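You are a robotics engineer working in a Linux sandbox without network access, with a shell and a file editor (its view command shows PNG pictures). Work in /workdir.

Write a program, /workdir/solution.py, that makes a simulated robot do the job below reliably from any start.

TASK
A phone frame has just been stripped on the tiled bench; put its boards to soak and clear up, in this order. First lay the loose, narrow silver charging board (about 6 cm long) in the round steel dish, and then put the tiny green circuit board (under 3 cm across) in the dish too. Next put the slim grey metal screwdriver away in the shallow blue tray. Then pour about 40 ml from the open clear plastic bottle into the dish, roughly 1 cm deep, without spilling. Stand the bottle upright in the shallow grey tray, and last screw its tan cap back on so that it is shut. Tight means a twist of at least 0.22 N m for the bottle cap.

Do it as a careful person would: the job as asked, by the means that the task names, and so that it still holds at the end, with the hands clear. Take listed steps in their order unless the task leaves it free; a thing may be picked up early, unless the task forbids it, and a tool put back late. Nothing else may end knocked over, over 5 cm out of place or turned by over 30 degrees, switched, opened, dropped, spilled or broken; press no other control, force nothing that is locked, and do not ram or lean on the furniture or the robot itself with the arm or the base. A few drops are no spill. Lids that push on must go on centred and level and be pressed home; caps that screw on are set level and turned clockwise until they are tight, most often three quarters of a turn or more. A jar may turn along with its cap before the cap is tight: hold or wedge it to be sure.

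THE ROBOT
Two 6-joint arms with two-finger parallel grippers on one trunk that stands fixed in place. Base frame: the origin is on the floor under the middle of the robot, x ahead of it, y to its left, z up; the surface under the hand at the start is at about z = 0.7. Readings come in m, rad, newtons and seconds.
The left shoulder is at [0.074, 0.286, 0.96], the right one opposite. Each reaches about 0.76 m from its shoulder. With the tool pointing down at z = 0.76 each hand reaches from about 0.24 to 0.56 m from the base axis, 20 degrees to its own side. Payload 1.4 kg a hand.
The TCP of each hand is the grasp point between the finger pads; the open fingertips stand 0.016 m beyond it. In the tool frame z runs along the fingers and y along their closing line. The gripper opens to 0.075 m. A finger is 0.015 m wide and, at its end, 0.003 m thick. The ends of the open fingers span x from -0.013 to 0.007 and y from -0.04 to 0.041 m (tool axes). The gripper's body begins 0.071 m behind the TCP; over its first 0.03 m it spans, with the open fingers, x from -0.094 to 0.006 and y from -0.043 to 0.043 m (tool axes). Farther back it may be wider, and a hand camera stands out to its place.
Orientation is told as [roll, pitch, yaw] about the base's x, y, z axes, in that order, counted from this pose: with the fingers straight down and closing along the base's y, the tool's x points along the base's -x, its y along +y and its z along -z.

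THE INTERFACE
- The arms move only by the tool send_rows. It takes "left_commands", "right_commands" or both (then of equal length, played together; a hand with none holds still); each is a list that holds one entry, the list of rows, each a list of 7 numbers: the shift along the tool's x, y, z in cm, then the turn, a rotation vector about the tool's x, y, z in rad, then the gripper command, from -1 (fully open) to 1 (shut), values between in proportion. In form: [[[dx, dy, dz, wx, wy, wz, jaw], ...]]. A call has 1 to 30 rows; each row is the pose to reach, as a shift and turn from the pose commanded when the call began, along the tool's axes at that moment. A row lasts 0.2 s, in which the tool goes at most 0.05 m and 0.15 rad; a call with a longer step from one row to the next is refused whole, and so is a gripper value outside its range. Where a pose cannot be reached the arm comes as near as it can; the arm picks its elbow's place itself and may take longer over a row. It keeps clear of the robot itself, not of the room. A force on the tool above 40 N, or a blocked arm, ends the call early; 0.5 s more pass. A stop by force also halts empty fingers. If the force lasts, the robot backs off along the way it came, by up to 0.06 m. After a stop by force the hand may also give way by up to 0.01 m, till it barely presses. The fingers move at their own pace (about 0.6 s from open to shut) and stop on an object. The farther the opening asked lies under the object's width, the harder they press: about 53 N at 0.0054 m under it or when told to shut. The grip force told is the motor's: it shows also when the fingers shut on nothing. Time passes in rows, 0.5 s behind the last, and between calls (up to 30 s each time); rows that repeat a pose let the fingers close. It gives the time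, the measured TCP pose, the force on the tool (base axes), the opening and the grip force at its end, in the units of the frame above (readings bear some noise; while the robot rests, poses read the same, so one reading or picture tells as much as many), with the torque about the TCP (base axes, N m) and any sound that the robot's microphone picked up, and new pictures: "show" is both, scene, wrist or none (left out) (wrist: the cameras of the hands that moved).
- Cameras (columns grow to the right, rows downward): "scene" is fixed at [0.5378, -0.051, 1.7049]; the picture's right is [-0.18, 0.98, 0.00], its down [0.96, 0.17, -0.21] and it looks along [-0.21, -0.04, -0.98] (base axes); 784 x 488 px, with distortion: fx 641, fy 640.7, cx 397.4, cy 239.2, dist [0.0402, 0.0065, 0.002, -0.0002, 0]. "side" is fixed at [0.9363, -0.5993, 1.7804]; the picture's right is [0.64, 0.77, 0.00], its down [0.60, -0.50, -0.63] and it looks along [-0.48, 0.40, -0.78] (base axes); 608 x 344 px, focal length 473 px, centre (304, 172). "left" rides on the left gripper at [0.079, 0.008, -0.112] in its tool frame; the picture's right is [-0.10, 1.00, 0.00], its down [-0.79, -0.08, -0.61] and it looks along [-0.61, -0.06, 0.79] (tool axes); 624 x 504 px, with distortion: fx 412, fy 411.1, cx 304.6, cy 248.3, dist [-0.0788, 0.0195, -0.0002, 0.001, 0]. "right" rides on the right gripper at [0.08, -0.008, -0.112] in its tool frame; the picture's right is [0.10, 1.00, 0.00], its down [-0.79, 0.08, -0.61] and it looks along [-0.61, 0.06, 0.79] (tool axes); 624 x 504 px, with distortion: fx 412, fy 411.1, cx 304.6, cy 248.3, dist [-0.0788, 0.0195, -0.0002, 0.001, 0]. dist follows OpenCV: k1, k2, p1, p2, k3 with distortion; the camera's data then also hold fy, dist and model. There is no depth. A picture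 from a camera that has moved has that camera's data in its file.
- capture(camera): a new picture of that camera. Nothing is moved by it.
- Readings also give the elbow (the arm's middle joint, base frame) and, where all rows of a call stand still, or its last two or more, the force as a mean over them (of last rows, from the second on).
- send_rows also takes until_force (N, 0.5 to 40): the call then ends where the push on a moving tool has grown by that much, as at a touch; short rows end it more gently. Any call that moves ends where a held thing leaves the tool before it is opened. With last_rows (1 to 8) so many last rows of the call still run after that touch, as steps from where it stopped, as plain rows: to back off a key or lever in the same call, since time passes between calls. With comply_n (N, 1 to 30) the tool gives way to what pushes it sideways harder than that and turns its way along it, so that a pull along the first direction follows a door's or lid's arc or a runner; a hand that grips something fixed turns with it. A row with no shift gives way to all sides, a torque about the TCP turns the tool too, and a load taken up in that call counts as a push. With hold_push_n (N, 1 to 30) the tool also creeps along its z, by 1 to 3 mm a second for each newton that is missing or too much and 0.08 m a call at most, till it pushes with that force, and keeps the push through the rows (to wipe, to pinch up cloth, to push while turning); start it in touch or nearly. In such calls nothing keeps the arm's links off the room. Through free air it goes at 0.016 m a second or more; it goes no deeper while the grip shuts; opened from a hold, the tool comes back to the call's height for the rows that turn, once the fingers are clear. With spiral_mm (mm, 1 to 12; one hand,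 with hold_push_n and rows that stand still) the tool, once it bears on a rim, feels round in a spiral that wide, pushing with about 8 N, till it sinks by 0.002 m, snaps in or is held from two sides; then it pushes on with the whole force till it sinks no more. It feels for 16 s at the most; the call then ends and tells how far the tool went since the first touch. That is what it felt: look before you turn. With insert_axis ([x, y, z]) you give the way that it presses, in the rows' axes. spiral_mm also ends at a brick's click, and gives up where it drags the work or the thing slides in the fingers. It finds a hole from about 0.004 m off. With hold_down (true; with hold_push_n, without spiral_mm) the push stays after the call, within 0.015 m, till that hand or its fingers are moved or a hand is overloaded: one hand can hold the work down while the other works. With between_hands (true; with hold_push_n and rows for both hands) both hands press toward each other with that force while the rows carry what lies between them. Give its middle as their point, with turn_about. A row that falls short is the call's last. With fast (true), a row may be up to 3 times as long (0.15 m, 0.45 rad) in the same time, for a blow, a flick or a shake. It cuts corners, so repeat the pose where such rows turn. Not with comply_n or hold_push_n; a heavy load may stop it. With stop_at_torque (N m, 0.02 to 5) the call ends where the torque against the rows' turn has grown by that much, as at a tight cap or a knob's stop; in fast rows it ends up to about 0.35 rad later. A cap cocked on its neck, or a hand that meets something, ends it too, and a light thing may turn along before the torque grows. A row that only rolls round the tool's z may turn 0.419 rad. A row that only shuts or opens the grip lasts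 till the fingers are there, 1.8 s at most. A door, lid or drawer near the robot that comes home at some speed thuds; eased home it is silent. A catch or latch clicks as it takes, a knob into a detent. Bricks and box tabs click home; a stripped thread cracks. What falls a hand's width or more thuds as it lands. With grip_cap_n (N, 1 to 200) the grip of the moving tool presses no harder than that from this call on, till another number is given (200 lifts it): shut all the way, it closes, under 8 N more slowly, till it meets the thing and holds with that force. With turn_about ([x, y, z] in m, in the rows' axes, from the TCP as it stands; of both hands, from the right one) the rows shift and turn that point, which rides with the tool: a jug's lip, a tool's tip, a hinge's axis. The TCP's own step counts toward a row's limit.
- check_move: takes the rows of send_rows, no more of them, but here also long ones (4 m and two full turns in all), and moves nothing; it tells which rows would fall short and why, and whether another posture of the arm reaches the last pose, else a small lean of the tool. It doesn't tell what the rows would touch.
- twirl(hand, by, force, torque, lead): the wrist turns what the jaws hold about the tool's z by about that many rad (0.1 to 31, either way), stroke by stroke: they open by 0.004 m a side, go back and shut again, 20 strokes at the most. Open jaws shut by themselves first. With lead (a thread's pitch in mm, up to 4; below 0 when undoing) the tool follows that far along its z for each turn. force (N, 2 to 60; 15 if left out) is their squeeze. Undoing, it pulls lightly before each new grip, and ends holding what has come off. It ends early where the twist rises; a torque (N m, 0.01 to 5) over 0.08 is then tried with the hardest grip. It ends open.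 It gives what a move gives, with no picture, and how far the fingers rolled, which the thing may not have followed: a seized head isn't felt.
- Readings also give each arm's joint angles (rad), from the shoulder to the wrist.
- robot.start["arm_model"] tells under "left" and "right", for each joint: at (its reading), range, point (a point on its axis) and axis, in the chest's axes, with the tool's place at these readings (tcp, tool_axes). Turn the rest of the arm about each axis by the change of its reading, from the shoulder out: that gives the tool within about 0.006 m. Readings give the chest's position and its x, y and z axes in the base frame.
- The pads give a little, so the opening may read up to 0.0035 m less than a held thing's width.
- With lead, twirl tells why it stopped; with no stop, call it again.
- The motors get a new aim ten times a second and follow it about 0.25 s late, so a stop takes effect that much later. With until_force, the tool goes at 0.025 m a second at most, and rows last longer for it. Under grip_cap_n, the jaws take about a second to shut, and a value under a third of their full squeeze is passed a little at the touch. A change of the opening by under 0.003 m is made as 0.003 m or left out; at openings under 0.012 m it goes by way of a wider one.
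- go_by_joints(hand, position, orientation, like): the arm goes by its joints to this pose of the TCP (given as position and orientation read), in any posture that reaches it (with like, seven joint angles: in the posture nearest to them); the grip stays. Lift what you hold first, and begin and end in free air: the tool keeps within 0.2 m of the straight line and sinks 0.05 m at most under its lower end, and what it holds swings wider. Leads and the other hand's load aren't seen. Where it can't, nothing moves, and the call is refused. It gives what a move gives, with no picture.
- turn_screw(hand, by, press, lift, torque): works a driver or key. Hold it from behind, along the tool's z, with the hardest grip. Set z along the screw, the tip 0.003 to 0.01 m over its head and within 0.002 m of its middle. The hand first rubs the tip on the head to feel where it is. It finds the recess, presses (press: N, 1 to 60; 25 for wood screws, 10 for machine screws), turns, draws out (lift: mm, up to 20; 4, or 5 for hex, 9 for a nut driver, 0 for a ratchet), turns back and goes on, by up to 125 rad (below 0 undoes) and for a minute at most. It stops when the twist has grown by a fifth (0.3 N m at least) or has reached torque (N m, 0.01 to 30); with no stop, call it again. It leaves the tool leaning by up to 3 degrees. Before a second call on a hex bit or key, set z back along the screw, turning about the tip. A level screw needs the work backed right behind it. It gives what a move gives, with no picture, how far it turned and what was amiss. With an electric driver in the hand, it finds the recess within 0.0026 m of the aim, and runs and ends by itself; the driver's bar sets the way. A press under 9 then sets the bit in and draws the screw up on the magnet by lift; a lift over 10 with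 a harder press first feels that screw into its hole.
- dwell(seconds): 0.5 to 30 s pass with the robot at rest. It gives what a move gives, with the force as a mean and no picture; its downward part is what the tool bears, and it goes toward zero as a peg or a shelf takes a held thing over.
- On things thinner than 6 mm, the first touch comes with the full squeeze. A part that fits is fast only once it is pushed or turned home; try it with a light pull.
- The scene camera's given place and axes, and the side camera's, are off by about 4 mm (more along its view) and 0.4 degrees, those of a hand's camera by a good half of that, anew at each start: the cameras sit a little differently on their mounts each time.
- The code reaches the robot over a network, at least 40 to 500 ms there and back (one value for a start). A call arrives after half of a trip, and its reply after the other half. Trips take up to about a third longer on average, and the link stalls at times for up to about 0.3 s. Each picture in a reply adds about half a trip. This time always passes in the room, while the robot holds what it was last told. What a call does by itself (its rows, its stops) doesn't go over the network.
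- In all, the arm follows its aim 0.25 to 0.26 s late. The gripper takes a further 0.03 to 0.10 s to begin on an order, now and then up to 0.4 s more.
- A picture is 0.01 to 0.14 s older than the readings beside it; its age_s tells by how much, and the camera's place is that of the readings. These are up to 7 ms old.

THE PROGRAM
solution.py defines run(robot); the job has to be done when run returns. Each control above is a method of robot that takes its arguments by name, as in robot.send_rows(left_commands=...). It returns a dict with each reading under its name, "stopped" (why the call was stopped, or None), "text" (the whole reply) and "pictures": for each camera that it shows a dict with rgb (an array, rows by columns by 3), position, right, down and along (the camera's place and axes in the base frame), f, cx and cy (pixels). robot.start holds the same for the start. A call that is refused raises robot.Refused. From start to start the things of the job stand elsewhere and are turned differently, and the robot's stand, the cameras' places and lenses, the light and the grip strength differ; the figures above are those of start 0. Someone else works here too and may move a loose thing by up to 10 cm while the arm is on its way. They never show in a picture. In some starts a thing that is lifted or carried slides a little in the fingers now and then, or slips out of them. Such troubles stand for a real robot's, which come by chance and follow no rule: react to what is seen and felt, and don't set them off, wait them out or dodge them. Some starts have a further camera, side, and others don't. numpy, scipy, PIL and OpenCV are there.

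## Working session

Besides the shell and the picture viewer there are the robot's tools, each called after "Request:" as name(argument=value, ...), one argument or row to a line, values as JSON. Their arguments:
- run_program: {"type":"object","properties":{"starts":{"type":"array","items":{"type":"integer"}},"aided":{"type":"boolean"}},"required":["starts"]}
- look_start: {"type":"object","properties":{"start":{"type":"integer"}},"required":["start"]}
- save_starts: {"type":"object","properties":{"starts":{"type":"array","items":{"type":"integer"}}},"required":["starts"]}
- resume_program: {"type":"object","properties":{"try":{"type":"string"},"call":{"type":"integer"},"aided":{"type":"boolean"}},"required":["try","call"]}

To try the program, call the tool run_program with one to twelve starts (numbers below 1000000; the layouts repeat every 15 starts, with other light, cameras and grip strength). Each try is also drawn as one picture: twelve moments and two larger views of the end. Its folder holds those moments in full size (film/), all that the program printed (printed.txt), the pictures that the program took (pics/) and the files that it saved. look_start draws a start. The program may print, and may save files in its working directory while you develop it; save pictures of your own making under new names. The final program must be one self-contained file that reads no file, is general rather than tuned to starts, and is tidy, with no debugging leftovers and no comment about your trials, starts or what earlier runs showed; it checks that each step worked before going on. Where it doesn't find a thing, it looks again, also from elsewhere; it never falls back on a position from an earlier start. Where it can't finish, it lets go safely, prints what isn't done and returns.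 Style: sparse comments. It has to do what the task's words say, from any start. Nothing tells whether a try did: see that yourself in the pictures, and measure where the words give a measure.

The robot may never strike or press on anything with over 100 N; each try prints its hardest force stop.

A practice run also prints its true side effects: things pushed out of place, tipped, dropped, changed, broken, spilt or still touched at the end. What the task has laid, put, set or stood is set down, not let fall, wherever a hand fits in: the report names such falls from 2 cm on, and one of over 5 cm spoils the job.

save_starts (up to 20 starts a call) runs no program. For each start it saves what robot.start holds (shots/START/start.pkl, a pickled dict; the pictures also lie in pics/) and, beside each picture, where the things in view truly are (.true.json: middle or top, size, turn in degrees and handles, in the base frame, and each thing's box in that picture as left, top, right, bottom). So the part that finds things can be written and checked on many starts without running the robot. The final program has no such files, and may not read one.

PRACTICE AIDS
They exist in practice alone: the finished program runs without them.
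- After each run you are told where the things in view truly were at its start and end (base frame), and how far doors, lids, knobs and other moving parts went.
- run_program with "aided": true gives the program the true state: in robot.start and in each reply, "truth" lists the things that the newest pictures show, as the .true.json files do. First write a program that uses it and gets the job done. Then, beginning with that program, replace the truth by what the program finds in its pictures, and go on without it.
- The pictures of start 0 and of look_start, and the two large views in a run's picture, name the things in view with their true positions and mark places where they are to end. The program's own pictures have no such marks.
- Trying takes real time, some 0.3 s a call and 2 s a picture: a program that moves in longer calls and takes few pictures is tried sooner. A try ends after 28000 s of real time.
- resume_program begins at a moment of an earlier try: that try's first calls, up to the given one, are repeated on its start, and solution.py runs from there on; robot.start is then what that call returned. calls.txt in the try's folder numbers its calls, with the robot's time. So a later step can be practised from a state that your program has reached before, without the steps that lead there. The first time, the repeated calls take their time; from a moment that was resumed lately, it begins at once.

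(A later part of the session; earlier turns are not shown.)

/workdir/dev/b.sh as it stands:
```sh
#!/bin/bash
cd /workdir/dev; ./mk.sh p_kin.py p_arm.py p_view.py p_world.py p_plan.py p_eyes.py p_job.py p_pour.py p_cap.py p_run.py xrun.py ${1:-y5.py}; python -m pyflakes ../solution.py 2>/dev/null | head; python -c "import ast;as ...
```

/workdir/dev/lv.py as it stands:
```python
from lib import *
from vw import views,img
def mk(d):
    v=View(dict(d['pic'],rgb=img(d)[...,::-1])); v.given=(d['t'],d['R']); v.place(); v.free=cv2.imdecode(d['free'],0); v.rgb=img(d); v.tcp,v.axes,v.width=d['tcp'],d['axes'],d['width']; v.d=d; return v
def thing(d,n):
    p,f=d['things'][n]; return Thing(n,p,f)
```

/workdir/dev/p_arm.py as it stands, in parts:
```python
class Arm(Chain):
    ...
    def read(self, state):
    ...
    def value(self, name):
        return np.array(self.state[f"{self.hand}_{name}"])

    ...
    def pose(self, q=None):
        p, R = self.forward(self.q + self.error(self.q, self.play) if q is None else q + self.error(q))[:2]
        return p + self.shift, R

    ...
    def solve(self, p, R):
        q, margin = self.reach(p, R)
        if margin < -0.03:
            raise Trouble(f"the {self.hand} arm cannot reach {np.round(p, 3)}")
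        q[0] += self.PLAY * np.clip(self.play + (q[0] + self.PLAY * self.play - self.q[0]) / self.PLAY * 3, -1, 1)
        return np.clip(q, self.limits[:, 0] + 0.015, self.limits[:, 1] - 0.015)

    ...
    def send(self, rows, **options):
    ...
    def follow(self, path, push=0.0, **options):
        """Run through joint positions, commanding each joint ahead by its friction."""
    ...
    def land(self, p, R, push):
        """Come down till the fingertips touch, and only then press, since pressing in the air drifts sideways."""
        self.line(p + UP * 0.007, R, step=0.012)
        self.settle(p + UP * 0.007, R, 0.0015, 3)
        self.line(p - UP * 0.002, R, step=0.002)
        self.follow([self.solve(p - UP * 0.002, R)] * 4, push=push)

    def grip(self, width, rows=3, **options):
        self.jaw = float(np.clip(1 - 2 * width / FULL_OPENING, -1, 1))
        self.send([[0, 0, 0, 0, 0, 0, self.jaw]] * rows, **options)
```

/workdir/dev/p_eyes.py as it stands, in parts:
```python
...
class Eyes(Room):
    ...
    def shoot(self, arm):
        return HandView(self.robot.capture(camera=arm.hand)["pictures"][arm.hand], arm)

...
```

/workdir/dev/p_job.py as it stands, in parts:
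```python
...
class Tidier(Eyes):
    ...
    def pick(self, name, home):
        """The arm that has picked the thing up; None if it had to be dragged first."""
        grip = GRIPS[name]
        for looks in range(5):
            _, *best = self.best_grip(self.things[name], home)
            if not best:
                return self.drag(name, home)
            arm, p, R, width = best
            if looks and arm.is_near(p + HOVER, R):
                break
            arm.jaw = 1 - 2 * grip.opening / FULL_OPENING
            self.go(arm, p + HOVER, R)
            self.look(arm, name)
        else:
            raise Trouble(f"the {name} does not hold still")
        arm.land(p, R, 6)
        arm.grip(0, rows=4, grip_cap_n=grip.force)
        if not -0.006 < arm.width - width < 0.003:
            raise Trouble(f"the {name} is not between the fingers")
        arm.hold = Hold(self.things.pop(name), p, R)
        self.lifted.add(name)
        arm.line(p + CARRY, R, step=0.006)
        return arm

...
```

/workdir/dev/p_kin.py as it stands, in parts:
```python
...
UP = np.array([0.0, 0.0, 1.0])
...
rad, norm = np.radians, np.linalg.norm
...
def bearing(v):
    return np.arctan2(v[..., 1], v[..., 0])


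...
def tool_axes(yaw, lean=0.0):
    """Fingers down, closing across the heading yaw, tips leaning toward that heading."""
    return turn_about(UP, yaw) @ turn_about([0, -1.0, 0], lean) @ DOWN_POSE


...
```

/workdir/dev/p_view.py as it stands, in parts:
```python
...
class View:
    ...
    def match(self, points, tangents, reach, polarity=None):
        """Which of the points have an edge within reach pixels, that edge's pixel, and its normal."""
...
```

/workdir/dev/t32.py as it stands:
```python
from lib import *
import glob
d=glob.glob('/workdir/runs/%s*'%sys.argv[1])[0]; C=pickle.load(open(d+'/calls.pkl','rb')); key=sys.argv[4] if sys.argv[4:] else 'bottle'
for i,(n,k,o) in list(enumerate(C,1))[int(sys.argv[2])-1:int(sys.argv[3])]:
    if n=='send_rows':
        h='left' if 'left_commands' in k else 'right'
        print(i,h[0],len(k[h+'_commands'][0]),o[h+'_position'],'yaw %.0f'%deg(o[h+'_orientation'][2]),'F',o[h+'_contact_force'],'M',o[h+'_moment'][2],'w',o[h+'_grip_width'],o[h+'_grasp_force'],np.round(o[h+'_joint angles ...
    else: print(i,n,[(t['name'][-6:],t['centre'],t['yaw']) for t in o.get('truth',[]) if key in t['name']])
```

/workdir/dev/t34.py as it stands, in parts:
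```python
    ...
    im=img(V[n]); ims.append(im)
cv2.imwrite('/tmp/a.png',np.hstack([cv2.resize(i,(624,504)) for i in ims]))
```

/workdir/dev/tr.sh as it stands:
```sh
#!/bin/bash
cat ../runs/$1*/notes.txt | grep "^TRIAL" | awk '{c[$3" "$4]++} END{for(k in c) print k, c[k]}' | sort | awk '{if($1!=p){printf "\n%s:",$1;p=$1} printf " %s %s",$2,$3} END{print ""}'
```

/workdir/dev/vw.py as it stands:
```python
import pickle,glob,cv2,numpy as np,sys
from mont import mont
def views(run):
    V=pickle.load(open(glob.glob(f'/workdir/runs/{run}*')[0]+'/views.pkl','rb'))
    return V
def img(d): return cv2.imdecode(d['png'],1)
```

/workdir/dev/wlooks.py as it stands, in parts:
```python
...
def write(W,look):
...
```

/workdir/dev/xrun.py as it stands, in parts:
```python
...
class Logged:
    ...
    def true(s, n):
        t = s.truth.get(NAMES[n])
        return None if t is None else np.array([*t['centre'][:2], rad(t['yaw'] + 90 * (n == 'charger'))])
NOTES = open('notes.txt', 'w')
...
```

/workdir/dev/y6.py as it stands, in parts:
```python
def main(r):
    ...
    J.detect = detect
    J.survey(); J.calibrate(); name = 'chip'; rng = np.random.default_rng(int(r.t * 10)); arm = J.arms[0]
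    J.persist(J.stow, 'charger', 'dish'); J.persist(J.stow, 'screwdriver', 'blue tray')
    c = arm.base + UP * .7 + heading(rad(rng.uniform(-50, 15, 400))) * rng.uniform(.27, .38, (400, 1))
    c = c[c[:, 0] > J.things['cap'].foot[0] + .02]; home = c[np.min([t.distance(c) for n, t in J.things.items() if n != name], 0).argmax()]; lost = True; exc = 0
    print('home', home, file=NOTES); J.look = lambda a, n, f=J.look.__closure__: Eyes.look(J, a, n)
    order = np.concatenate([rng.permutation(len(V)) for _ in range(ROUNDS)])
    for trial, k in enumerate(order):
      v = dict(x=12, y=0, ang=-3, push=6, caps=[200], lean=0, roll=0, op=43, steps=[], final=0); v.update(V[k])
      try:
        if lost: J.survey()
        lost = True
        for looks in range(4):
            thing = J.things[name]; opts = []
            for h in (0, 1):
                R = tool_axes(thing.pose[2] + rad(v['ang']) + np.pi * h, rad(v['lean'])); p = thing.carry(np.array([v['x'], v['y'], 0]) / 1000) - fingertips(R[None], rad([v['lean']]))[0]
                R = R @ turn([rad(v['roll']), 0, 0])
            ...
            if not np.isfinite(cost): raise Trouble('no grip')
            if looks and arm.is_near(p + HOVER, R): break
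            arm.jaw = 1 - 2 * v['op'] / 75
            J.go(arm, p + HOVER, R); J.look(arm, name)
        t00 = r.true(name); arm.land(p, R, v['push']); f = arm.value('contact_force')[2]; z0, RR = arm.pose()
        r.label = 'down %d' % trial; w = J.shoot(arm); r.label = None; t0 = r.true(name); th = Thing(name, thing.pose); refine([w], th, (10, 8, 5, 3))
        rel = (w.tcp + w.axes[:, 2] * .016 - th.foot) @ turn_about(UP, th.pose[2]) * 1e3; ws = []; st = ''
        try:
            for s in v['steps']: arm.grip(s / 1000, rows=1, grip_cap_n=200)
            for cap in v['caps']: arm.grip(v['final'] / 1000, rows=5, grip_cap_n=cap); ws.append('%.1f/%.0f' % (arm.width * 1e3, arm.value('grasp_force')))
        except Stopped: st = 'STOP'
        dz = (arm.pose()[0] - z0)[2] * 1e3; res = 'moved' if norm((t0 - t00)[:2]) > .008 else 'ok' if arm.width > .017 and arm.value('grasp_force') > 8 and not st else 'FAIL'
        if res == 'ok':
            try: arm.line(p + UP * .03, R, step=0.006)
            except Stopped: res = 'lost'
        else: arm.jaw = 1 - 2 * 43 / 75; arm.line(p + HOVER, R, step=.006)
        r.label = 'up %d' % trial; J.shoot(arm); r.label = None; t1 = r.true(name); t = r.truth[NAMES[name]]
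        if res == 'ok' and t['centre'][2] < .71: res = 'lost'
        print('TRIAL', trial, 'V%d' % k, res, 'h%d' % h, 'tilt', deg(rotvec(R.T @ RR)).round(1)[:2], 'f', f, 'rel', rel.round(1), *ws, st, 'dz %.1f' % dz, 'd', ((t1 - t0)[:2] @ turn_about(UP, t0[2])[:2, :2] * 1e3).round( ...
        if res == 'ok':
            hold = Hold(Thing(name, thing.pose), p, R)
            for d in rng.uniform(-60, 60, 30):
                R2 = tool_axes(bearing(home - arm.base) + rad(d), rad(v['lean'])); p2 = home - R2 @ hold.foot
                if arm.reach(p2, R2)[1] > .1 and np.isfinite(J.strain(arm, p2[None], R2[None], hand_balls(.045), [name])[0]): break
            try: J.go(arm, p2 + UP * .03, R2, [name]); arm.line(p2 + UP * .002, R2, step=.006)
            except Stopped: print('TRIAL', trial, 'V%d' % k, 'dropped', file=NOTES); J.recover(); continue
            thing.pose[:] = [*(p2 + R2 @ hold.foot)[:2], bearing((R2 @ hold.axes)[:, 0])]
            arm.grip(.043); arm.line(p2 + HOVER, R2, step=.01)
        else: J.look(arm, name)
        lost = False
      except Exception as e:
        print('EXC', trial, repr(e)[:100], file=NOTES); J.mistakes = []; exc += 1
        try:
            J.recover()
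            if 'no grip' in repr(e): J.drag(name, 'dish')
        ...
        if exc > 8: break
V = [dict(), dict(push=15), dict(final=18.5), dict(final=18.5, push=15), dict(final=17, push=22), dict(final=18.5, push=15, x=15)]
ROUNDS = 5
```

```bash
cd /workdir/dev; ./tr.sh 039; for d in ../runs/039*; do grep "^TRIAL\|^EXC\|thud" $d/notes.txt | cut -c6-150 | sort -k2,2 | sed 's/tilt //g'; echo; done
```

```text
V0: FAIL 1 dropped 1 lost 1 ok 6
V1: FAIL 1 lost 1 ok 5
V2: ok 6
V3: FAIL 2 ok 5
V4: FAIL 5 ok 2
V5: FAIL 3 ok 5
4 Trouble('no grip')
 1 V0 ok h1 [-0.3  0.5] f 8.5 rel [13.   0.5 -1.4] 21.6/50  dz -0.1 d [3. 2.] 2.0 3
 11 V0 FAIL h1 [ 0.1 -0. ] f 11.7 rel [10.9 -0.1 -0.7] 0.0/36  dz 0.9 d [2. 6.] 4.0 0
 15 V0 ok h1 [-0.3  0.2] f 12.8 rel [10.6 -2.  -0.4] 21.6/50  dz -0.3 d [1. 3.] 4.0 0
 18 V0 ok h1 [-0.2 -0.1] f 10.9 rel [12.5  0.7 -0.6] 22.0/50  dz -0.2 d [ 5. -2.] 2.0 12
 26 V0 dropped
 26 V0 ok h1 [-0.2  0. ] f 12.5 rel [10.9 -1.4 -0.5] 21.6/50  dz -0.1 d [10. -1.] 3.0 3
 12 V1 lost h1 [-0.4  1.3] f 19.3 rel [15.2 -2.  -0.9] 21.6/50  dz -0.1 d [-0.  3.] 6.0 0
 23 V1 ok h1 [0.1 0.2] f 19.5 rel [10.1  0.7 -1.1] 21.2/50  dz 0.2 d [19.  1.] 4.0 4
 25 V1 FAIL h1 [0.2 0. ] f 20.0 rel [10.8 -0.1 -1.2] STOP dz 1.8 d [9. 5.] 6.0 0
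 5 V1 ok h1 [-0.   0.1] f 19.3 rel [11.2  0.1 -1.1] 21.6/50  dz 0.1 d [ 6. -1.] 3.0 4
 9 V1 ok h1 [-0.1  0.2] f 17.8 rel [12.2 -0.3 -0.9] 21.6/50  dz -0.1 d [4. 0.] 4.0 1
 2 V2 ok h1 [ 0.1 -0.1] f 11.9 rel [10.   0.4 -0.6] 22.0/20  dz 0.1 d [12.  0.] 2.0 2
 20 V2 ok h1 [-0.1  0.2] f 12.9 rel [12.3 -1.1 -0.4] 22.0/20  dz -0.1 d [5. 1.] 2.0 2
 24 V2 ok h1 [0.4 0.3] f 10.0 rel [13.3  0.2 -0.6] 22.0/20  dz 0.1 d [-2.  1.] 4.0 2
 7 V2 ok h1 [0.2 0.8] f 10.9 rel [14.  -0.3 -0.6] 22.0/24  dz 0.1 d [0. 1.] 3.0 1
 16 V3 ok h1 [-0.1 -0. ] f 19.5 rel [11.6 -0.9 -1. ] 22.0/20  dz -0.1 d [3. 1.] 4.0 10
 21 V3 FAIL h1 [-0.2 -0.3] f 18.6 rel [11.1  0.4 -1.3] STOP dz 2.7 d [-0. -1.] 10.0 0
 28 V3 ok h1 [0.3 0.2] f 18.7 rel [12.3  0.4 -1.3] 22.0/20  dz -0.0 d [ 6. -0.] 3.0 1
 4 V3 FAIL h1 [-0.1  0.2] f 20.3 rel [12.  -0.7 -1.1] STOP dz 2.9 d [ 0. -1.] 7.0 0
 8 V3 ok h1 [0.5 0.2] f 19.2 rel [11.  -0.5 -1.3] 22.0/23  dz -0.0 d [2. 1.] 4.0 2
 17 V4 FAIL h1 [-0.5 -0.5] f 24.5 rel [ 8.9  2.1 -2.2] STOP dz 3.0 d [-2.  2.] 2.0 0
 19 V4 FAIL h1 [ 0.1 -0.2] f 25.7 rel [10.7  0.9 -1.5] STOP dz 2.3 d [7. 1.] 4.0 0
 29 V4 FAIL h1 [-0.3 -0.2] f 25.4 rel [11.  -0.5 -1.5] STOP dz 2.2 d [2. 1.] 3.0 0
 3 V4 FAIL h1 [-0.1 -0.2] f 26.2 rel [ 9.   0.3 -1.3] STOP dz 2.2 d [-2. -1.] 6.0 0
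 6 V4 ok h1 [0.  0.1] f 25.2 rel [10.9  0.1 -1.4] 22.0/30  dz 0.0 d [8. 0.] 4.0 9
 0 V5 FAIL h1 [-0.3 -0.5] f 17.9 rel [12.3  0.7 -2. ] STOP dz 3.2 d [0. 0.] 4.0 0
 10 V5 ok h1 [-0.1 -0.5] f 19.6 rel [ 9.9 -0.2 -0.9] 22.0/25  dz -0.2 d [8. 1.] 3.0 3
 13 V5 FAIL h1 [-0.3 -0.4] f 18.2 rel [11.1  0.  -0.9] 18.0/0  dz 0.1 d [28.  2.] 18.0 0
 22 V5 ok h1 [-0.1 -0.4] f 19.8 rel [13.8  1.2 -1.2] 22.0/20  dz -0.1 d [10. -3.] 4.0 1
 27 V5 FAIL h1 [ 0.3 -0.2] f 20.1 rel [12.1 -0.5 -1.2] STOP dz 2.4 d [ 1. -1.] 4.0 0

0 Trouble('no grip')
1 Trouble('no grip')
2 Trouble('no grip')
4 Trouble('no grip')
5 Trouble('no grip')
6 Trouble('no grip')
7 Trouble('no grip')
8 Trouble('no grip')
9 Trouble('no grip')
 1 V0 ok h1 [0.2 0.2] f 12.3 rel [10.  -0.8 -1. ] 21.7/55  dz 0.1 d [ 3. -1.] 5.0 1
 13 V0 lost h1 [-0.2 -0.1] f 10.2 rel [11.2 -0.7 -0.5] 21.4/55  dz -0.3 d [  77. 2963.] 31.0 68
 7 V0 ok h1 [0.  0.4] f 11.9 rel [12.6  0.9 -0.8] 21.6/55  dz -0.1 d [-0.  1.] 4.0 1
 10 V1 ok h1 [-0.5 -0.1] f 19.1 rel [11.  -0.5 -2. ] 21.6/55  dz 0.2 d [-0.  2.] 3.0 1
 4 V1 ok h1 [0.  0.2] f 19.0 rel [11.7 -0.6 -1.4] 21.6/55  dz -0.0 d [ 0. -1.] 4.0 1
 3 V2 ok h1 [-0.2 -0.2] f 9.4 rel [ 9.1 -0.7 -0.6] 21.8/37  dz 0.1 d [4. 0.] 3.0 0
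 9 V2 ok h1 [-0.4  0. ] f 11.6 rel [10.   0.8 -0.8] 21.8/37  dz 0.0 d [1. 1.] 4.0 1
 0 V3 ok h1 [-0.   0.1] f 20.4 rel [11.2  0.9 -1.7] 21.8/37  dz 0.3 d [1. 0.] 4.0 0
 11 V3 ok h1 [-0.4  0.3] f 18.1 rel [11.   0.1 -1.5] 22.0/32  dz 0.2 d [ 4. -1.] 8.0 1
 5 V4 FAIL h1 [-0.5 -0.2] f 26.5 rel [10.1 -0.5 -2.3] STOP dz 3.1 d [0. 0.] 3.0 0
 8 V4 ok h1 [-0.7  0. ] f 24.3 rel [10.6  0.  -2.2] 21.8/55  dz -0.1 d [0. 0.] 2.0 2
 12 V5 ok h1 [-0.1  0.5] f 18.1 rel [14.1  0.1 -1.4] 21.8/36  dz -0.2 d [0. 0.] 4.0 1
 2 V5 ok h1 [-0.3  0.2] f 19.0 rel [13.   1.3 -1.5] 21.8/37  dz 0.0 d [2. 0.] 4.0 1
 6 V5 ok h1 [-0.5 -0.3] f 19.8 rel [12.2  0.2 -1.5] 21.8/37  dz -0.2 d [4. 1.] 4.0 0
520s] send_rows stopped in row 4 (left hand): the held thing left the tool; the commanded pose is now the measured one ['heard: thud', 'stopped i
```

```bash
cd /workdir/dev; head -22 ../runs/039_start218/notes.txt | cut -c1-170; Q=1 python t32.py 039_start218 41 66 charging | cut -c1-170
```

```text
[40 112s] calib [ 0.4 -0.  -0.3  2.3  2.8 -1.6] [-0.2 -0.  -0.3 -2.3 -0.8  0.5] eye [ 1.3 -0.7 -0.5] [-2.8  0.9  0.7] noise [1.2 1.2 1.4] 16 err [-3.7  0.9] 
[42 118s] survey ['screwdriver err [ 14.5 -11.5] -180.0']
[44 123s] look left charger err [-5.1 -1.3] -3.0
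[52 142s] survey ['screwdriver err [ 14.5 -11.5] -180.0']
[54 148s] look left charger err [-4.6 -1.3] -5.0
[63 168s] survey ['screwdriver err [ 14.5 -11.5] -180.0']
[65 173s] look left charger err [-8.4 -1.1] -7.0
[73 192s] survey ['screwdriver err [ 14.5 -11.5] -180.0']
[75 198s] look left charger err [-4.9 -1.3] -5.0
[80 208s] picked charger w 0.015 lean -0.0
[82 212s] look left dish err [-5.4  0.1] 
[89 225s] survey ['screwdriver err [ 14.5 -11.5] -180.0']
   changed mm2 1202
[90 225s] survey ['screwdriver err [ 14.5 -11.5] -180.0']
[92 232s] look left screwdriver err [ 16.4 -15.5] 6.0
[98 244s] picked screwdriver w 0.0074 lean 4.0
[100 247s] look left blue tray err [-5.1 -0.9] -0.0
   changed mm2 1912
home [0.3585 0.3766 0.7   ]
TRIAL 0 V3 ok h1 tilt [-0.   0.1] f 20.4 rel [11.2  0.9 -1.7] 21.8/37  dz 0.3 d [1. 0.] 4.0 tilt 0
TRIAL 1 V0 ok h1 tilt [0.2 0.2] f 12.3 rel [10.  -0.8 -1. ] 21.7/55  dz 0.1 d [ 3. -1.] 5.0 tilt 1
TRIAL 2 V5 ok h1 tilt [-0.3  0.2] f 19.0 rel [13.   1.3 -1.5] 21.8/37  dz 0.0 d [2. 0.] 4.0 tilt 1
41 r 21 [0.2515, -0.3961, 1.0025] yaw 1 F [3.0, -0.6, 0.6] M 0.03 w 0.075 0.0 [-0.38 -0.04  1.78  1.43  1.58 -0.39] 
42 capture [(' board', [0.252, 0.194, 0.702], 3.0)]
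43 l 18 [0.2468, 0.1888, 0.7635] yaw -88 F [0.7, 1.4, 1.5] M 0.02 w 0.0342 0.1 [ 0.66  0.28  2.5   0.32  1.52 -0.88] 
44 capture [(' board', [0.252, 0.194, 0.702], 3.0)]
45 l 5 [0.2434, 0.1872, 0.7224] yaw -89 F [1.2, -0.3, 1.4] M 0.0 w 0.0342 0.1 [ 0.68  0.45  2.54  0.11  1.52 -0.88] 
46 l 6 [0.2451, 0.1882, 0.7143] yaw -88 F [-1.6, -0.1, 4.2] M -0.05 w 0.0341 0.0 [ 0.66  0.49  2.52  0.09  1.52 -0.88] 
47 l 5 [0.2445, 0.1878, 0.7133] yaw -89 F [0.1, -0.6, 12.1] M 0.02 w 0.0341 0.0 [ 0.67  0.49  2.53  0.08  1.52 -0.88] 
48 l 4 [0.2446, 0.1877, 0.7132] yaw -88 F [-2.0, -0.3, 13.1] M 0.05 w 0.0282 24.3 [ 0.67  0.49  2.53  0.07  1.53 -0.86] 
49 l 3 [0.2397, 0.1884, 0.7139] yaw -88 F [-3.1, -0.6, 13.9] M 0.01 w 0.04 0.1 [ 0.67  0.49  2.53  0.1   1.51 -0.87] 
50 l 6 [0.2399, 0.1899, 0.7524] yaw -89 F [-0.1, -0.1, -2.7] M -0.01 w 0.0402 0.1 [ 0.66  0.32  2.52  0.29  1.52 -0.88] 
51 l 18 [0.2558, 0.4038, 0.9976] yaw 2 F [0.1, -0.3, 0.1] M -0.05 w 0.0402 0.1 [-0.44 -0.07  1.82  1.36  1.52 -0.4 ] 
52 capture [(' board', [0.252, 0.194, 0.702], 3.0)]
53 l 18 [0.2437, 0.1873, 0.7645] yaw -89 F [-0.7, 0.6, 2.2] M 0.0 w 0.0332 0.1 [ 0.66  0.27  2.51  0.33  1.52 -0.88] 
54 capture [(' board', [0.252, 0.194, 0.702], 3.0)]
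55 l 5 [0.2454, 0.1867, 0.7222] yaw -90 F [0.3, 0.1, 0.7] M 0.02 w 0.0332 0.0 [ 0.67  0.46  2.52  0.13  1.53 -0.9 ] 
56 l 2 [0.245, 0.1889, 0.7219] yaw -89 F [1.2, -1.7, -2.2] M -0.03 w 0.0332 0.1 [ 0.66  0.45  2.54  0.11  1.52 -0.9 ] 
57 l 6 [0.2437, 0.1868, 0.7143] yaw -90 F [-0.8, 2.9, 5.3] M -0.02 w 0.0331 0.0 [ 0.68  0.49  2.53  0.08  1.52 -0.9 ] 
58 l 5 [0.2441, 0.1879, 0.7135] yaw -90 F [-2.2, -1.0, 11.4] M -0.04 w 0.033 0.1 [ 0.67  0.49  2.53  0.08  1.52 -0.9 ] 
59 l 4 [0.2443, 0.188, 0.7134] yaw -88 F [-3.4, -1.2, 12.8] M 0.12 w 0.0262 26.4 [ 0.66  0.49  2.53  0.08  1.52 -0.88] 
60 l 3 [0.239, 0.1882, 0.714] yaw -88 F [-3.9, -1.7, 13.6] M 0.1 w 0.0379 0.2 [ 0.67  0.49  2.53  0.09  1.51 -0.87] 
61 l 6 [0.2399, 0.1894, 0.7517] yaw -88 F [0.6, -0.4, -2.2] M 0.0 w 0.0382 0.0 [ 0.66  0.31  2.53  0.27  1.51 -0.88] 
62 l 18 [0.2553, 0.4036, 0.9977] yaw 2 F [0.1, 0.8, -1.8] M 0.03 w 0.0382 0.1 [-0.44 -0.07  1.82  1.36  1.52 -0.41] 
63 capture [(' board', [0.252, 0.194, 0.702], 3.0)]
64 l 18 [0.2466, 0.1865, 0.7652] yaw -90 F [-0.6, 0.6, 2.4] M 0.04 w 0.0342 0.0 [ 0.66  0.27  2.5   0.33  1.52 -0.9 ] 
65 capture [(' board', [0.252, 0.194, 0.702], 3.0)]
66 l 5 [0.2393, 0.188, 0.7209] yaw -92 F [0.1, 1.4, 2.2] M 0.02 w 0.0342 0.0 [ 0.69  0.45  2.56  0.1   1.53 -0.92] 
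```

```bash
cd /workdir/dev; python - <<'E'
s=open('y6.py').read()
s=s[:s.index("V = [")]+"V = [dict(final=19.5, push=.01), dict(final=19.5, push=2), dict(final=19.5, push=2, steps=[28, 28, 24.5]), dict(final=19.5, push=5, steps=[28, 28, 24.5]), dict(final=19.5, push=5)]\nROUNDS = 6\n"
s=s.replace("for s in v['steps']: arm.grip(s / 1000, rows=1, grip_cap_n=200)","""if v['steps']:
                arm.jaw = 1 - 2 * v['steps'][-1] / 75; arm.send([[0] * 6 + [1 - 2 * w / 75] for w in v['steps']], grip_cap_n=200)""")
open('y6.py','w').write(s)
s=open('p_job.py').read()
s=s.replace("arm.land(p, R, 6)","arm.land(p, R, 2)")
open('p_job.py','w').write(s)
E
./b.sh y6.py
```

```text
(no output)
```

Request:
run_program(
  starts=[217,219],
  aided=true,
)

```text
start 217: the program ran to its end; ended at 832 s after 495 calls; force stops 0; side effects: none; picture: runs/040_start217/film.png
truly, at the start (base frame, m): charging board middle [0.254, 0.147, 0.702], turned 23.0 degrees; dish top [0.436, -0.008, 0.704], turned 161.0 degrees; small circuit board middle [0.376, 0.206, 0.701], turned -143.0 degrees; steel alcohol dish middle [0.436, -0.008, 0.716], turned 161.0 degrees; grey precision screwdriver middle [0.227, 0.285, 0.704], turned -103.0 degrees; board tray top [0.47, 0.24, 0.702], turned -90.0 degrees; alcohol bottle middle [0.534, -0.159, 0.778], turned -119.0 degrees; scrap tray top [0.256, -0.158, 0.702], turned 76.0 degrees; grey scrap tray middle [0.256, -0.158, 0.712], turned 76.0 degrees; bottle cap middle [0.29, 0.04, 0.711], turned -90.0 degrees; blue board tray middle [0.47, 0.24, 0.712], turned -90.0 degrees; foil tape strip middle [0.534, 0.038, 0.702], turned -90.0 degrees; stripped phone frame middle [0.55, 0.0, 0.703], turned -90.0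 degrees; foil tape tail middle [0.554, 0.038, 0.702], turned to -0.2 degrees (shut 0.0, open 100.0); foil tape tail middle [0.57, 0.038, 0.702], turned to 0.2 degrees (shut 0.0, open 100.0); empty red can middle [0.516, 0.454, 0.768], turned -132.0 degrees
truly, at the end (base frame, m): charging board middle [0.436, -0.009, 0.706], turned -40.0 degrees; dish top [0.435, -0.007, 0.704], turned 161.0 degrees; small circuit board middle [0.268, 0.141, 0.701], turned -130.0 degrees; steel alcohol dish middle [0.435, -0.007, 0.716], turned 161.0 degrees; grey precision screwdriver middle [0.468, 0.241, 0.706], turned -100.0 degrees; board tray top [0.47, 0.24, 0.702], turned -90.0 degrees; alcohol bottle middle [0.534, -0.159, 0.778], turned -119.0 degrees; scrap tray top [0.256, -0.158, 0.702], turned 76.0 degrees; bottle cap middle [0.29, 0.04, 0.711], turned -90.0 degrees; blue board tray middle [0.47, 0.24, 0.712], turned -90.0 degrees; foil tape strip middle [0.534, 0.038, 0.702], turned -90.0 degrees; foil tape tail middle [0.554, 0.038, 0.702], turned to -0.2 degrees (shut 0.0, open 100.0); stripped phone frame middle [0.55, 0.0, 0.703], turned -90.0 degrees; foil tape tail middle [0.57, 0.038, 0.702], turned to 0.2 degrees (shut 0.0, open 100.0); grey scrap tray middle [0.256, -0.158, 0.712], turned 76.0 degrees; far board catch middle [0.582, 0.062, 0.703], slid to -0.0 (shut 0.0, open 0.001)
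truly, parts that move: foil tape tail turns from 0 (shut) to 100 (open) degrees: -0.2 at the start, -0.2 to -0.2 on the way, -0.2 at the end; foil tape tail turns from 0 (shut) to 100 (open) degrees: 0.2 at the start, 0.2 to 0.2 on the way, 0.2 at the end; curved tweezers arm turns from 0 (shut) to 4 (open) degrees: -0 at the start, -0 to -0 on the way, -0 at the end; near board catch slides from 0 (shut) to 1 (open) mm: -0 at the start, -0 to -0 on the way, -0 at the end; foil tape tail turns from 0 (shut) to 100 (open) degrees: -0.2 at the start, -0.2 to -0.2 on the way, -0.2 at the end; far board catch slides from 0 (shut) to 1 (open) mm: -0 at the start, -0 to -0 on the way, -0 at the end

start 219: the program ran to its end; ended at 774 s after 505 calls; force stops 0; side effects: none; picture: runs/040_start219/film.png
truly, at the start (base frame, m): charging board middle [0.343, 0.098, 0.702], turned -170.0 degrees; dish top [0.452, -0.013, 0.704], turned -92.0 degrees; small circuit board middle [0.331, 0.276, 0.701], turned -65.0 degrees; steel alcohol dish middle [0.452, -0.013, 0.716], turned -92.0 degrees; grey precision screwdriver middle [0.409, 0.135, 0.704], turned 124.0 degrees; board tray top [0.52, 0.19, 0.702], turned -90.0 degrees; alcohol bottle middle [0.537, -0.345, 0.778], turned -128.0 degrees; scrap tray top [0.379, -0.233, 0.702], turned -109.0 degrees; bottle cap middle [0.34, -0.01, 0.711], turned -90.0 degrees; grey scrap tray middle [0.379, -0.233, 0.712], turned -109.0 degrees; foil tape strip middle [0.584, -0.012, 0.702], turned -90.0 degrees; blue board tray middle [0.52, 0.19, 0.712], turned -90.0 degrees; stripped phone frame middle [0.6, -0.05, 0.703], turned -90.0 degrees; foil tape tail middle [0.604, -0.012, 0.702],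 turned to -0.2 degrees (shut 0.0, open 100.0); foil tape tail middle [0.62, -0.012, 0.702], turned to 0.2 degrees (shut 0.0, open 100.0)
truly, at the end (base frame, m): charging board middle [0.455, -0.012, 0.706], turned 140.0 degrees; dish top [0.452, -0.013, 0.704], turned -92.0 degrees; small circuit board middle [0.387, 0.382, 0.701], turned 16.0 degrees; steel alcohol dish middle [0.452, -0.013, 0.716], turned -92.0 degrees; grey precision screwdriver middle [0.52, 0.19, 0.706], turned 110.0 degrees; board tray top [0.52, 0.19, 0.702], turned -90.0 degrees; alcohol bottle middle [0.537, -0.345, 0.778], turned -128.0 degrees; scrap tray top [0.379, -0.233, 0.702], turned -109.0 degrees; empty red can middle [0.566, 0.404, 0.768], turned -132.0 degrees; glue crumb middle [0.561, 0.327, 0.701], turned 60.0 degrees; blue board tray middle [0.52, 0.19, 0.712], turned -90.0 degrees; white backlight panel middle [0.667, 0.276, 0.713], turned -128.0 degrees; white tablet back cover middle [0.681, 0.322, 0.707], turned -89.0 degrees; half-peeled display middle [0.692, 0.304, 0.712], turned -122.0 degrees; small ivory phone shell middle [0.679, 0.251, 0.709], turned -95.0 degrees; grey scrap tray middle [0.379, -0.233, 0.712], turned -109.0 degrees
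truly, parts that move: foil tape tail turns from 0 (shut) to 100 (open) degrees: -0.2 at the start, -0.2 to -0.2 on the way, -0.2 at the end; foil tape tail turns from 0 (shut) to 100 (open) degrees: 0.2 at the start, 0.2 to 0.2 on the way, 0.2 at the end; near board catch slides from 0 (shut) to 1 (open) mm: -0 at the start, -0 to -0 on the way, -0 at the end; far board catch slides from 0 (shut) to 1 (open) mm: -0 at the start, -0 to -0 on the way, -0 at the end; foil tape tail turns from 0 (shut) to 100 (open) degrees: -0.2 at the start, -0.2 to -0.2 on the way, -0.2 at the end
```

```bash
cd /workdir/dev; ./tr.sh 040; for d in ../runs/040*; do grep "^TRIAL\|^EXC\|thud" $d/notes.txt | cut -c6-150 | sort -k2,2 | sed 's/tilt //g;s/rel \[.*  *\(-*[0-9.]*\) *\] \([0-9S]\)/\1 \2/'; echo; done
```

```text
V0: FAIL 4 ok 8
V1: FAIL 2 ok 10
V2: FAIL 2 dropped 1 lost 1 ok 9
V3: FAIL 2 ok 10
V4: FAIL 4 ok 8
 10 V0 ok h1 [0.3 0.3] f 5.2 0. 2.0 1
 17 V0 ok h1 [0.1 0.4] f 6.7 -1. 5.0 1
 22 V0 ok h1 [0.3 0.5] f 5.9 -2. 3.0 2
 25 V0 ok h1 [0.1 0.1] f 5.5 -1. 3.0 5
 4 V0 FAIL h1 [-0.   0.3] f 5.1 -1. 16.0 0
 9 V0 FAIL h1 [-0.2  0.1] f 4.9 0. 17.0 0
 1 V1 FAIL h1 [-0.   0.2] f 7.1 -6. 8.0 0
 12 V1 ok h1 [-0.   0.1] f 7.3 -1. 4.0 4
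 16 V1 ok h1 [0.2 0.2] f 7.5 -2. 5.0 5
 24 V1 ok h1 [ 0.3 -0. ] f 6.8 3. 2.0 3
 28 V1 ok h1 [0.1 0.2] f 8.4 -2. 6.0 3
 5 V1 ok h1 [0.  0.3] f 8.7 -0. 4.0 0
 14 V2 FAIL h1 [-0. -0.] f 7.8 -0. 3.0 0
 19 V2 ok h1 [-0.5  0.5] f 10.3 2. 3.0 1
 2 V2 ok h1 [0.1 0.2] f 6.4 1. 4.0 4
 23 V2 lost h1 [-0.1  0. ] f 6.5 0. 1.0 0
 27 V2 ok h1 [-0.1  0.1] f 6.5 1. 3.0 2
 6 V2 ok h1 [ 0.2 -0. ] f 7.5 -1. 3.0 2
 0 V3 ok h1 [-0.2 -0.3] f 8.3 -1. 2.0 1
 13 V3 ok h1 [0.1 0.5] f 9.9 1. 4.0 5
 15 V3 ok h1 [-0.2 -0.5] f 9.4 2. 4.0 1
 20 V3 ok h1 [0.3 0.6] f 10.8 2. 3.0 5
 26 V3 FAIL h1 [-0.1  0. ] f 10.2 -3. 4.0 0
 7 V3 ok h1 [0.  0.2] f 10.1 0. 4.0 1
 11 V4 ok h1 [ 0.3 -0. ] f 9.0 1. 4.0 2
 18 V4 FAIL h1 [-0.   0.3] f 9.5 -1. 16.0 0
 21 V4 FAIL h1 [ 0.2 -0.2] f 8.8 -1. 20.0 0
 29 V4 FAIL h1 [0.2 0.3] f 9.6 -1. 25.0 0
 3 V4 ok h1 [-0.1 -0.7] f 10.0 -1. 5.0 7
 8 V4 ok h1 [-0.1 -0.1] f 8.2 -1. 3.0 3

 10 V0 ok h0 [-0.  -0.1] f 4.3 -1. 4.0 4
 18 V0 ok h0 [ 0.1 -0.2] f 3.6 2. 3.0 3
 2 V0 FAIL h0 [ 1.  -0.7] f -0.7 -2. 0.0 0
 24 V0 FAIL h0 [-0.   0.5] f 4.0 -0. 23.0 0
 29 V0 ok h0 [-0.1  0.1] f 2.9 2. 4.0 2
 5 V0 ok h0 [ 0. -0.] f 3.3 -1. 4.0 5
 0 V1 FAIL h0 [ 0. -0.] f 6.2 -0. 28.0 0
 12 V1 ok h0 [0.1 0.1] f 5.3 0. 6.0 2
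 19 V1 ok h0 [-0.4 -0.3] f 4.9 -1. 6.0 4
 23 V1 ok h0 [-0.5  0.3] f 7.4 -0. 4.0 1
 25 V1 ok h0 [-0.2  0.7] f 6.6 -0. 3.0 5
 6 V1 ok h0 [0.1 0.1] f 6.8 1. 4.0 5
 13 V2 ok h0 [-0.2  0.3] f 4.4 2. 3.0 3
 15 V2 ok h0 [ 0.5 -0.2] f 4.9 2. 4.0 1
 22 V2 ok h0 [-0.2  0.1] f 5.0 1. 2.0 3
 26 V2 FAIL h0 [-0.   0.2] f 4.9 -0. 22.0 0
 4 V2 dropped
 4 V2 ok h0 [0.2 0.1] f 5.4 -1. 4.0 2
 7 V2 ok h0 [-0.1  0.5] f 6.3 -1. 4.0 4
 14 V3 ok h0 [ 0.1 -0. ] f 7.0 1. 3.0 1
 17 V3 ok h0 [ 0.  -0.4] f 7.3 -2. 4.0 8
 21 V3 FAIL h0 [-0.2  0.3] f 8.0 -2. 30.0 0
 28 V3 ok h0 [-0.3 -0.4] f 8.1 -1. 5.0 7
 3 V3 ok h0 [-0.2  0.1] f 7.3 1. 5.0 6
 9 V3 ok h0 [-0.2 -0.5] f 7.2 1. 5.0 0
 1 V4 ok h0 [0.1 0.5] f 9.5 1. 4.0 4
 11 V4 ok h0 [0.1 0.2] f 7.8 1. 4.0 10
 16 V4 ok h0 [ 0.  -0.3] f 7.6 3. 3.0 1
 20 V4 ok h0 [-0.   0.2] f 7.8 3. 4.0 5
 27 V4 FAIL h0 [-0.  -0.1] f 6.6 1. 15.0 0
 8 V4 ok h0 [-0.3  0.3] f 8.6 -0. 3.0 1
```

```bash
cd /workdir/dev; cat > t35.py <<'E'
import re,glob,sys,collections
for d in sorted(glob.glob('/workdir/runs/%s*'%sys.argv[1])):
    rows=collections.defaultdict(list)
    for l in open(d+'/notes.txt'):
        m=re.match(r'TRIAL (\d+) (V\d+) (\w+) h(\d).*rel \[(.*?)\] (.*?) dz (\S+) d \[(.*?)\] (\S+) tilt (\S+)',l)
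        if m:
            rel=[float(x) for x in m[5].split()]; dd=[float(x) for x in m[8].split()]
            rows[m[2]].append('%s%.0f>%.0f%s'%('' if m[3]=='ok' else '*',rel[0],rel[0]-dd[0],'' if m[3]=='ok' else '(%s %s #%s)'%(m[3],m[6].strip(),m[1])))
    print(d[-12:])
    for k in sorted(rows): print(' ',k,' '.join(rows[k]))
E
python t35.py 040; python t35.py 039;  cat > t36.py <<'E'
from lv import *
V=[v for v in views(sys.argv[1]) if v['label'] and v['label'].split()[1] in sys.argv[2:]]
ims=[]
for d in V:
    im=img(d)[130:290,215:395]; im=cv2.resize(im,None,fx=1.75,fy=1.75,interpolation=cv2.INTER_CUBIC); cv2.putText(im,d['label'],(5,15),0,.5,(0,0,255)); ims.append(im)
cv2.imwrite('/tmp/a.png',np.vstack([np.hstack(ims[i::2]) for i in (0,1)]))
E
python t36.py 040_start217 4 5 14 18
```

```text
040_start217
  V0 *13>-11(FAIL 18.7/0 #4) *12>-14(FAIL 18.7/2 #9) 12>0 13>12 14>11 11>4
  V1 *12>14(FAIL 19.1/0 #1) 13>16 11>5 12>8 11>1 12>-7
  V2 11>5 10>2 *11>10(FAIL 19.8/1 #14) 13>10 *11>12(lost 21.6/12 #23) 12>4
  V3 11>8 11>5 11>5 8>2 14>6 *11>10(FAIL 18.0/2 #26)
  V4 9>4 11>9 12>7 *12>-12(FAIL 18.7/0 #18) *11>-17(FAIL 19.1/0 #21) *12>-18(FAIL 19.8/0 #29)
040_start219
  V0 *14>16(FAIL 19.9/0 #2) 12>7 12>1 14>11 *9>-17(FAIL 19.1/0 #24) 13>7
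  V1 *12>-19(FAIL 19.1/0 #0) 13>11 14>14 15>15 12>13 9>-0
  V2 12>6 11>12 11>5 14>16 15>13 *12>-14(FAIL 19.9/0 #26)
  V3 12>11 16>17 14>14 14>9 *13>18(FAIL 19.3/0 #21) 17>18
  V4 11>0 12>8 12>8 15>11 12>7 *15>23(FAIL 19.9/0 #27)
039_start217
  V0 13>10 *11>9(FAIL 0.0/36 #11) 11>10 12>8 11>1
  V1 11>5 12>8 *15>15(lost 21.6/50 #12) 10>-9 *11>2(FAIL STOP #25)
  V2 10>-2 14>14 12>7 13>15
  V3 *12>12(FAIL STOP #4) 11>9 12>9 *11>11(FAIL STOP #21) 12>6
  V4 *9>11(FAIL STOP #3) 11>3 *9>11(FAIL STOP #17) *11>4(FAIL STOP #19) *11>9(FAIL STOP #29)
  V5 *12>12(FAIL STOP #0) 10>2 *11>-17(FAIL 18.0/0 #13) 14>4 *12>11(FAIL STOP #27)
039_start218
  V0 10>7 13>13 *11>-66(lost 21.4/55 #13)
  V1 12>12 11>11
  V2 9>5 10>9
  V3 11>10 11>7
  V4 *10>10(FAIL STOP #5) 11>11
  V5 13>11 12>8 14>14
```

View /tmp/a.png

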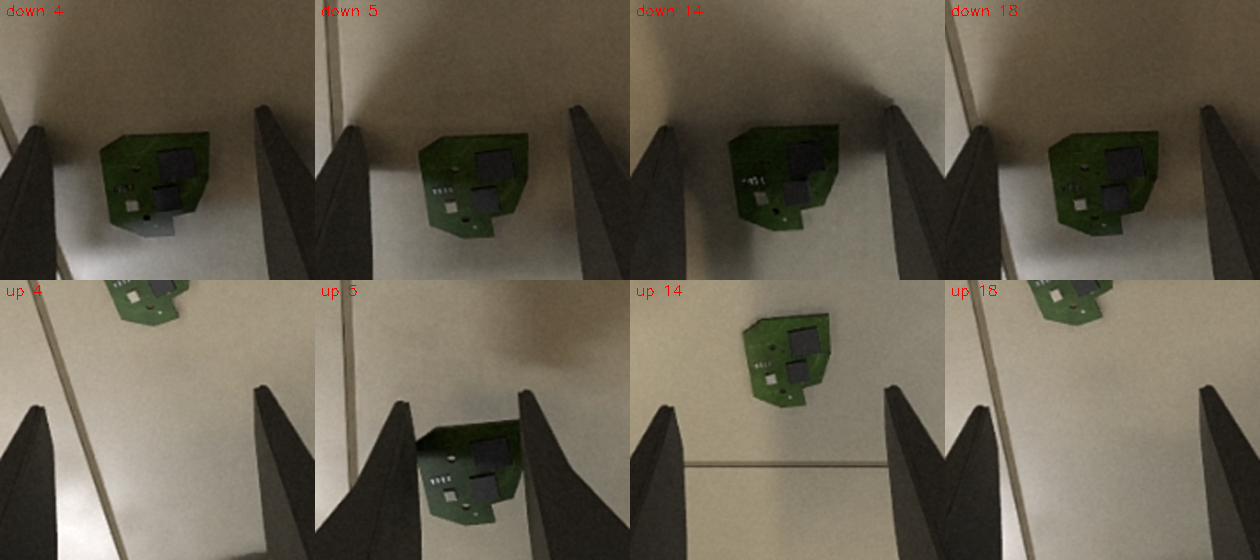

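```bash
cd /workdir/dev; python - <<'E'
s=open('y6.py').read()
s=s[:s.index("V = [")]+"V = [dict(), dict(quick=1), dict(x=0, y=-3, ang=85, final=23.5), dict(x=0, y=-5, ang=85, final=23.5, quick=1), dict(x=15, quick=1)]\nROUNDS = 7\n"
s=s.replace("push=6, caps","push=3, quick=0, caps").replace("final=0)","final=18.5)")
s=s.replace("            for cap in v['caps']:","""            if v['quick']:
                arm.jaw = 1 - 2 * v['final'] / 75; arm.follow([arm.q] * 2 + [arm.solve(p + UP * z, R) for z in (-.002, -.002, .004, .01)], grip_cap_n=200); ws.append('%.1f/%.0f' % (arm.width * 1e3, arm.value('grasp_force')))
            for cap in v['caps'] * (not v['quick']):""")
s=s.replace("R2 = tool_axes(bearing(home - arm.base) + rad(d), rad(v['lean']))","R2 = tool_axes(bearing(home - arm.base) + rad(d + (v['ang'] - V[order[(trial + 1) % len(order)]].get('ang', -3)) / 2), rad(v['lean']))").replace("rng.uniform(-60, 60, 30)","rng.uniform(-30, 30, 30)")
s=s.replace("            thing.pose[:] = [*(p2","            J.shoot(arm); ta = r.true(name); print('   AIR', trial, 'V%d' % k, (((ta - p2)[:2] @ R2[:2, :2] - (t1 - p)[:2] @ R[:2, :2]) * 1e3).round(), file=NOTES)\n            thing.pose[:] = [*(p2")
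open('y6.py','w').write(s)
s=open('t35.py').read()
s=s.replace("            rows[m[2]]","            if abs(rel[0])<4: rel,dd=rel[1:],dd[1:]\n            rows[m[2]]")
open('t35.py','w').write(s)
E
./b.sh y6.py
```

```text
(no output)
```

Request:
run_program(
  starts=[217,219],
  aided=true,
)

```text
start 217: the program ran to its end; ended at 903 s after 523 calls; force stops 0; side effects: small board on the floor; small board was dropped, not set down; picture: runs/041_start217/film.png
truly, at the start (base frame, m): charging board middle [0.254, 0.147, 0.702], turned 23.0 degrees; dish top [0.436, -0.008, 0.704], turned 161.0 degrees; small circuit board middle [0.376, 0.206, 0.701], turned -143.0 degrees; steel alcohol dish middle [0.436, -0.008, 0.716], turned 161.0 degrees; grey precision screwdriver middle [0.227, 0.285, 0.704], turned -103.0 degrees; board tray top [0.47, 0.24, 0.702], turned -90.0 degrees; alcohol bottle middle [0.534, -0.159, 0.778], turned -119.0 degrees; scrap tray top [0.256, -0.158, 0.702], turned 76.0 degrees; grey scrap tray middle [0.256, -0.158, 0.712], turned 76.0 degrees; bottle cap middle [0.29, 0.04, 0.711], turned -90.0 degrees; blue board tray middle [0.47, 0.24, 0.712], turned -90.0 degrees; foil tape strip middle [0.534, 0.038, 0.702], turned -90.0 degrees; stripped phone frame middle [0.55, 0.0, 0.703], turned -90.0 degrees; foil tape tail middle [0.554, 0.038, 0.702], turned to -0.2 degrees (shut 0.0, open 100.0); foil tape tail middle [0.57, 0.038, 0.702], turned to 0.2 degrees (shut 0.0, open 100.0); empty red can middle [0.516, 0.454, 0.768], turned -132.0 degrees
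truly, at the end (base frame, m): charging board middle [0.437, -0.004, 0.706], turned -30.0 degrees; dish top [0.436, -0.008, 0.704], turned 161.0 degrees; small circuit board middle [0.066, 0.318, 0.001], turned 15.0 degrees; steel alcohol dish middle [0.436, -0.008, 0.716], turned 161.0 degrees; grey precision screwdriver middle [0.47, 0.241, 0.706], turned -100.0 degrees; board tray top [0.47, 0.24, 0.702], turned -90.0 degrees; alcohol bottle middle [0.534, -0.159, 0.778], turned -119.0 degrees; scrap tray top [0.256, -0.158, 0.702], turned 76.0 degrees; bottle cap middle [0.29, 0.04, 0.711], turned -90.0 degrees; blue board tray middle [0.47, 0.24, 0.712], turned -90.0 degrees; foil tape strip middle [0.534, 0.038, 0.702], turned -90.0 degrees; foil tape tail middle [0.554, 0.038, 0.702], turned to -0.2 degrees (shut 0.0, open 100.0); foil tape tail middle [0.57, 0.038, 0.702], turned to 0.2 degrees (shut 0.0, open 100.0); stripped phone frame middle [0.55, 0.0, 0.703], turned -90.0 degrees; grey scrap tray middle [0.256, -0.158, 0.712], turned 76.0 degrees; empty red can middle [0.516, 0.454, 0.768], turned -132.0 degrees
truly, parts that move: foil tape tail turns from 0 (shut) to 100 (open) degrees: -0.2 at the start, -0.2 to -0.2 on the way, -0.2 at the end; foil tape tail turns from 0 (shut) to 100 (open) degrees: 0.2 at the start, 0.2 to 0.2 on the way, 0.2 at the end; curved tweezers arm turns from 0 (shut) to 4 (open) degrees: -0 at the start, -0 to -0 on the way, -0 at the end; near board catch slides from 0 (shut) to 1 (open) mm: -0 at the start, -0 to -0 on the way, -0 at the end; far board catch slides from 0 (shut) to 1 (open) mm: -0 at the start, -0 to -0 on the way, -0 at the end

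start 219: the program ran to its end; ended at 744 s after 487 calls; force stops 1, the hardest at 40 N; side effects: small board on the floor; small board was dropped, not set down; picture: runs/041_start219/film.png
truly, at the start (base frame, m): charging board middle [0.343, 0.098, 0.702], turned -170.0 degrees; dish top [0.452, -0.013, 0.704], turned -92.0 degrees; small circuit board middle [0.331, 0.276, 0.701], turned -65.0 degrees; steel alcohol dish middle [0.452, -0.013, 0.716], turned -92.0 degrees; grey precision screwdriver middle [0.409, 0.135, 0.704], turned 124.0 degrees; board tray top [0.52, 0.19, 0.702], turned -90.0 degrees; alcohol bottle middle [0.537, -0.345, 0.778], turned -128.0 degrees; scrap tray top [0.379, -0.233, 0.702], turned -109.0 degrees; bottle cap middle [0.34, -0.01, 0.711], turned -90.0 degrees; grey scrap tray middle [0.379, -0.233, 0.712], turned -109.0 degrees; foil tape strip middle [0.584, -0.012, 0.702], turned -90.0 degrees; blue board tray middle [0.52, 0.19, 0.712], turned -90.0 degrees; stripped phone frame middle [0.6, -0.05, 0.703], turned -90.0 degrees; foil tape tail middle [0.604, -0.012, 0.702], turned to -0.2 degrees (shut 0.0, open 100.0); foil tape tail middle [0.62, -0.012, 0.702], turned to 0.2 degrees (shut 0.0, open 100.0)
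truly, at the end (base frame, m): charging board middle [0.45, -0.011, 0.706], turned 140.0 degrees; dish top [0.452, -0.013, 0.704], turned -92.0 degrees; small circuit board middle [-0.082, 0.56, 0.001], turned -29.0 degrees; steel alcohol dish middle [0.452, -0.013, 0.716], turned -92.0 degrees; grey precision screwdriver middle [0.517, 0.193, 0.706], turned 110.0 degrees; board tray top [0.52, 0.19, 0.702], turned -90.0 degrees; alcohol bottle middle [0.537, -0.345, 0.778], turned -128.0 degrees; scrap tray top [0.379, -0.233, 0.702], turned -109.0 degrees; grey scrap tray middle [0.379, -0.233, 0.712], turned -109.0 degrees; empty red can middle [0.566, 0.404, 0.768], turned -132.0 degrees
truly, parts that move: foil tape tail turns from 0 (shut) to 100 (open) degrees: -0.2 at the start, -0.2 to -0.2 on the way, -0.2 at the end; foil tape tail turns from 0 (shut) to 100 (open) degrees: 0.2 at the start, 0.2 to 0.2 on the way, 0.2 at the end; near board catch slides from 0 (shut) to 1 (open) mm: -0 at the start, -0 to -0 on the way, -0 at the end; far board catch slides from 0 (shut) to 1 (open) mm: -0 at the start, -0 to -0 on the way, -0 at the end; foil tape tail turns from 0 (shut) to 100 (open) degrees: -0.2 at the start, -0.2 to -0.2 on the way, -0.2 at the end
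Trying again: the left arm was stopped: stopped in row 4 (left hand): the held thing left the tool; the commanded pose is now the measured one.
Trying again: the left arm was stopped: stopped in row 7 (left hand): the held thing left the tool; the commanded pose is now the measured one.
```

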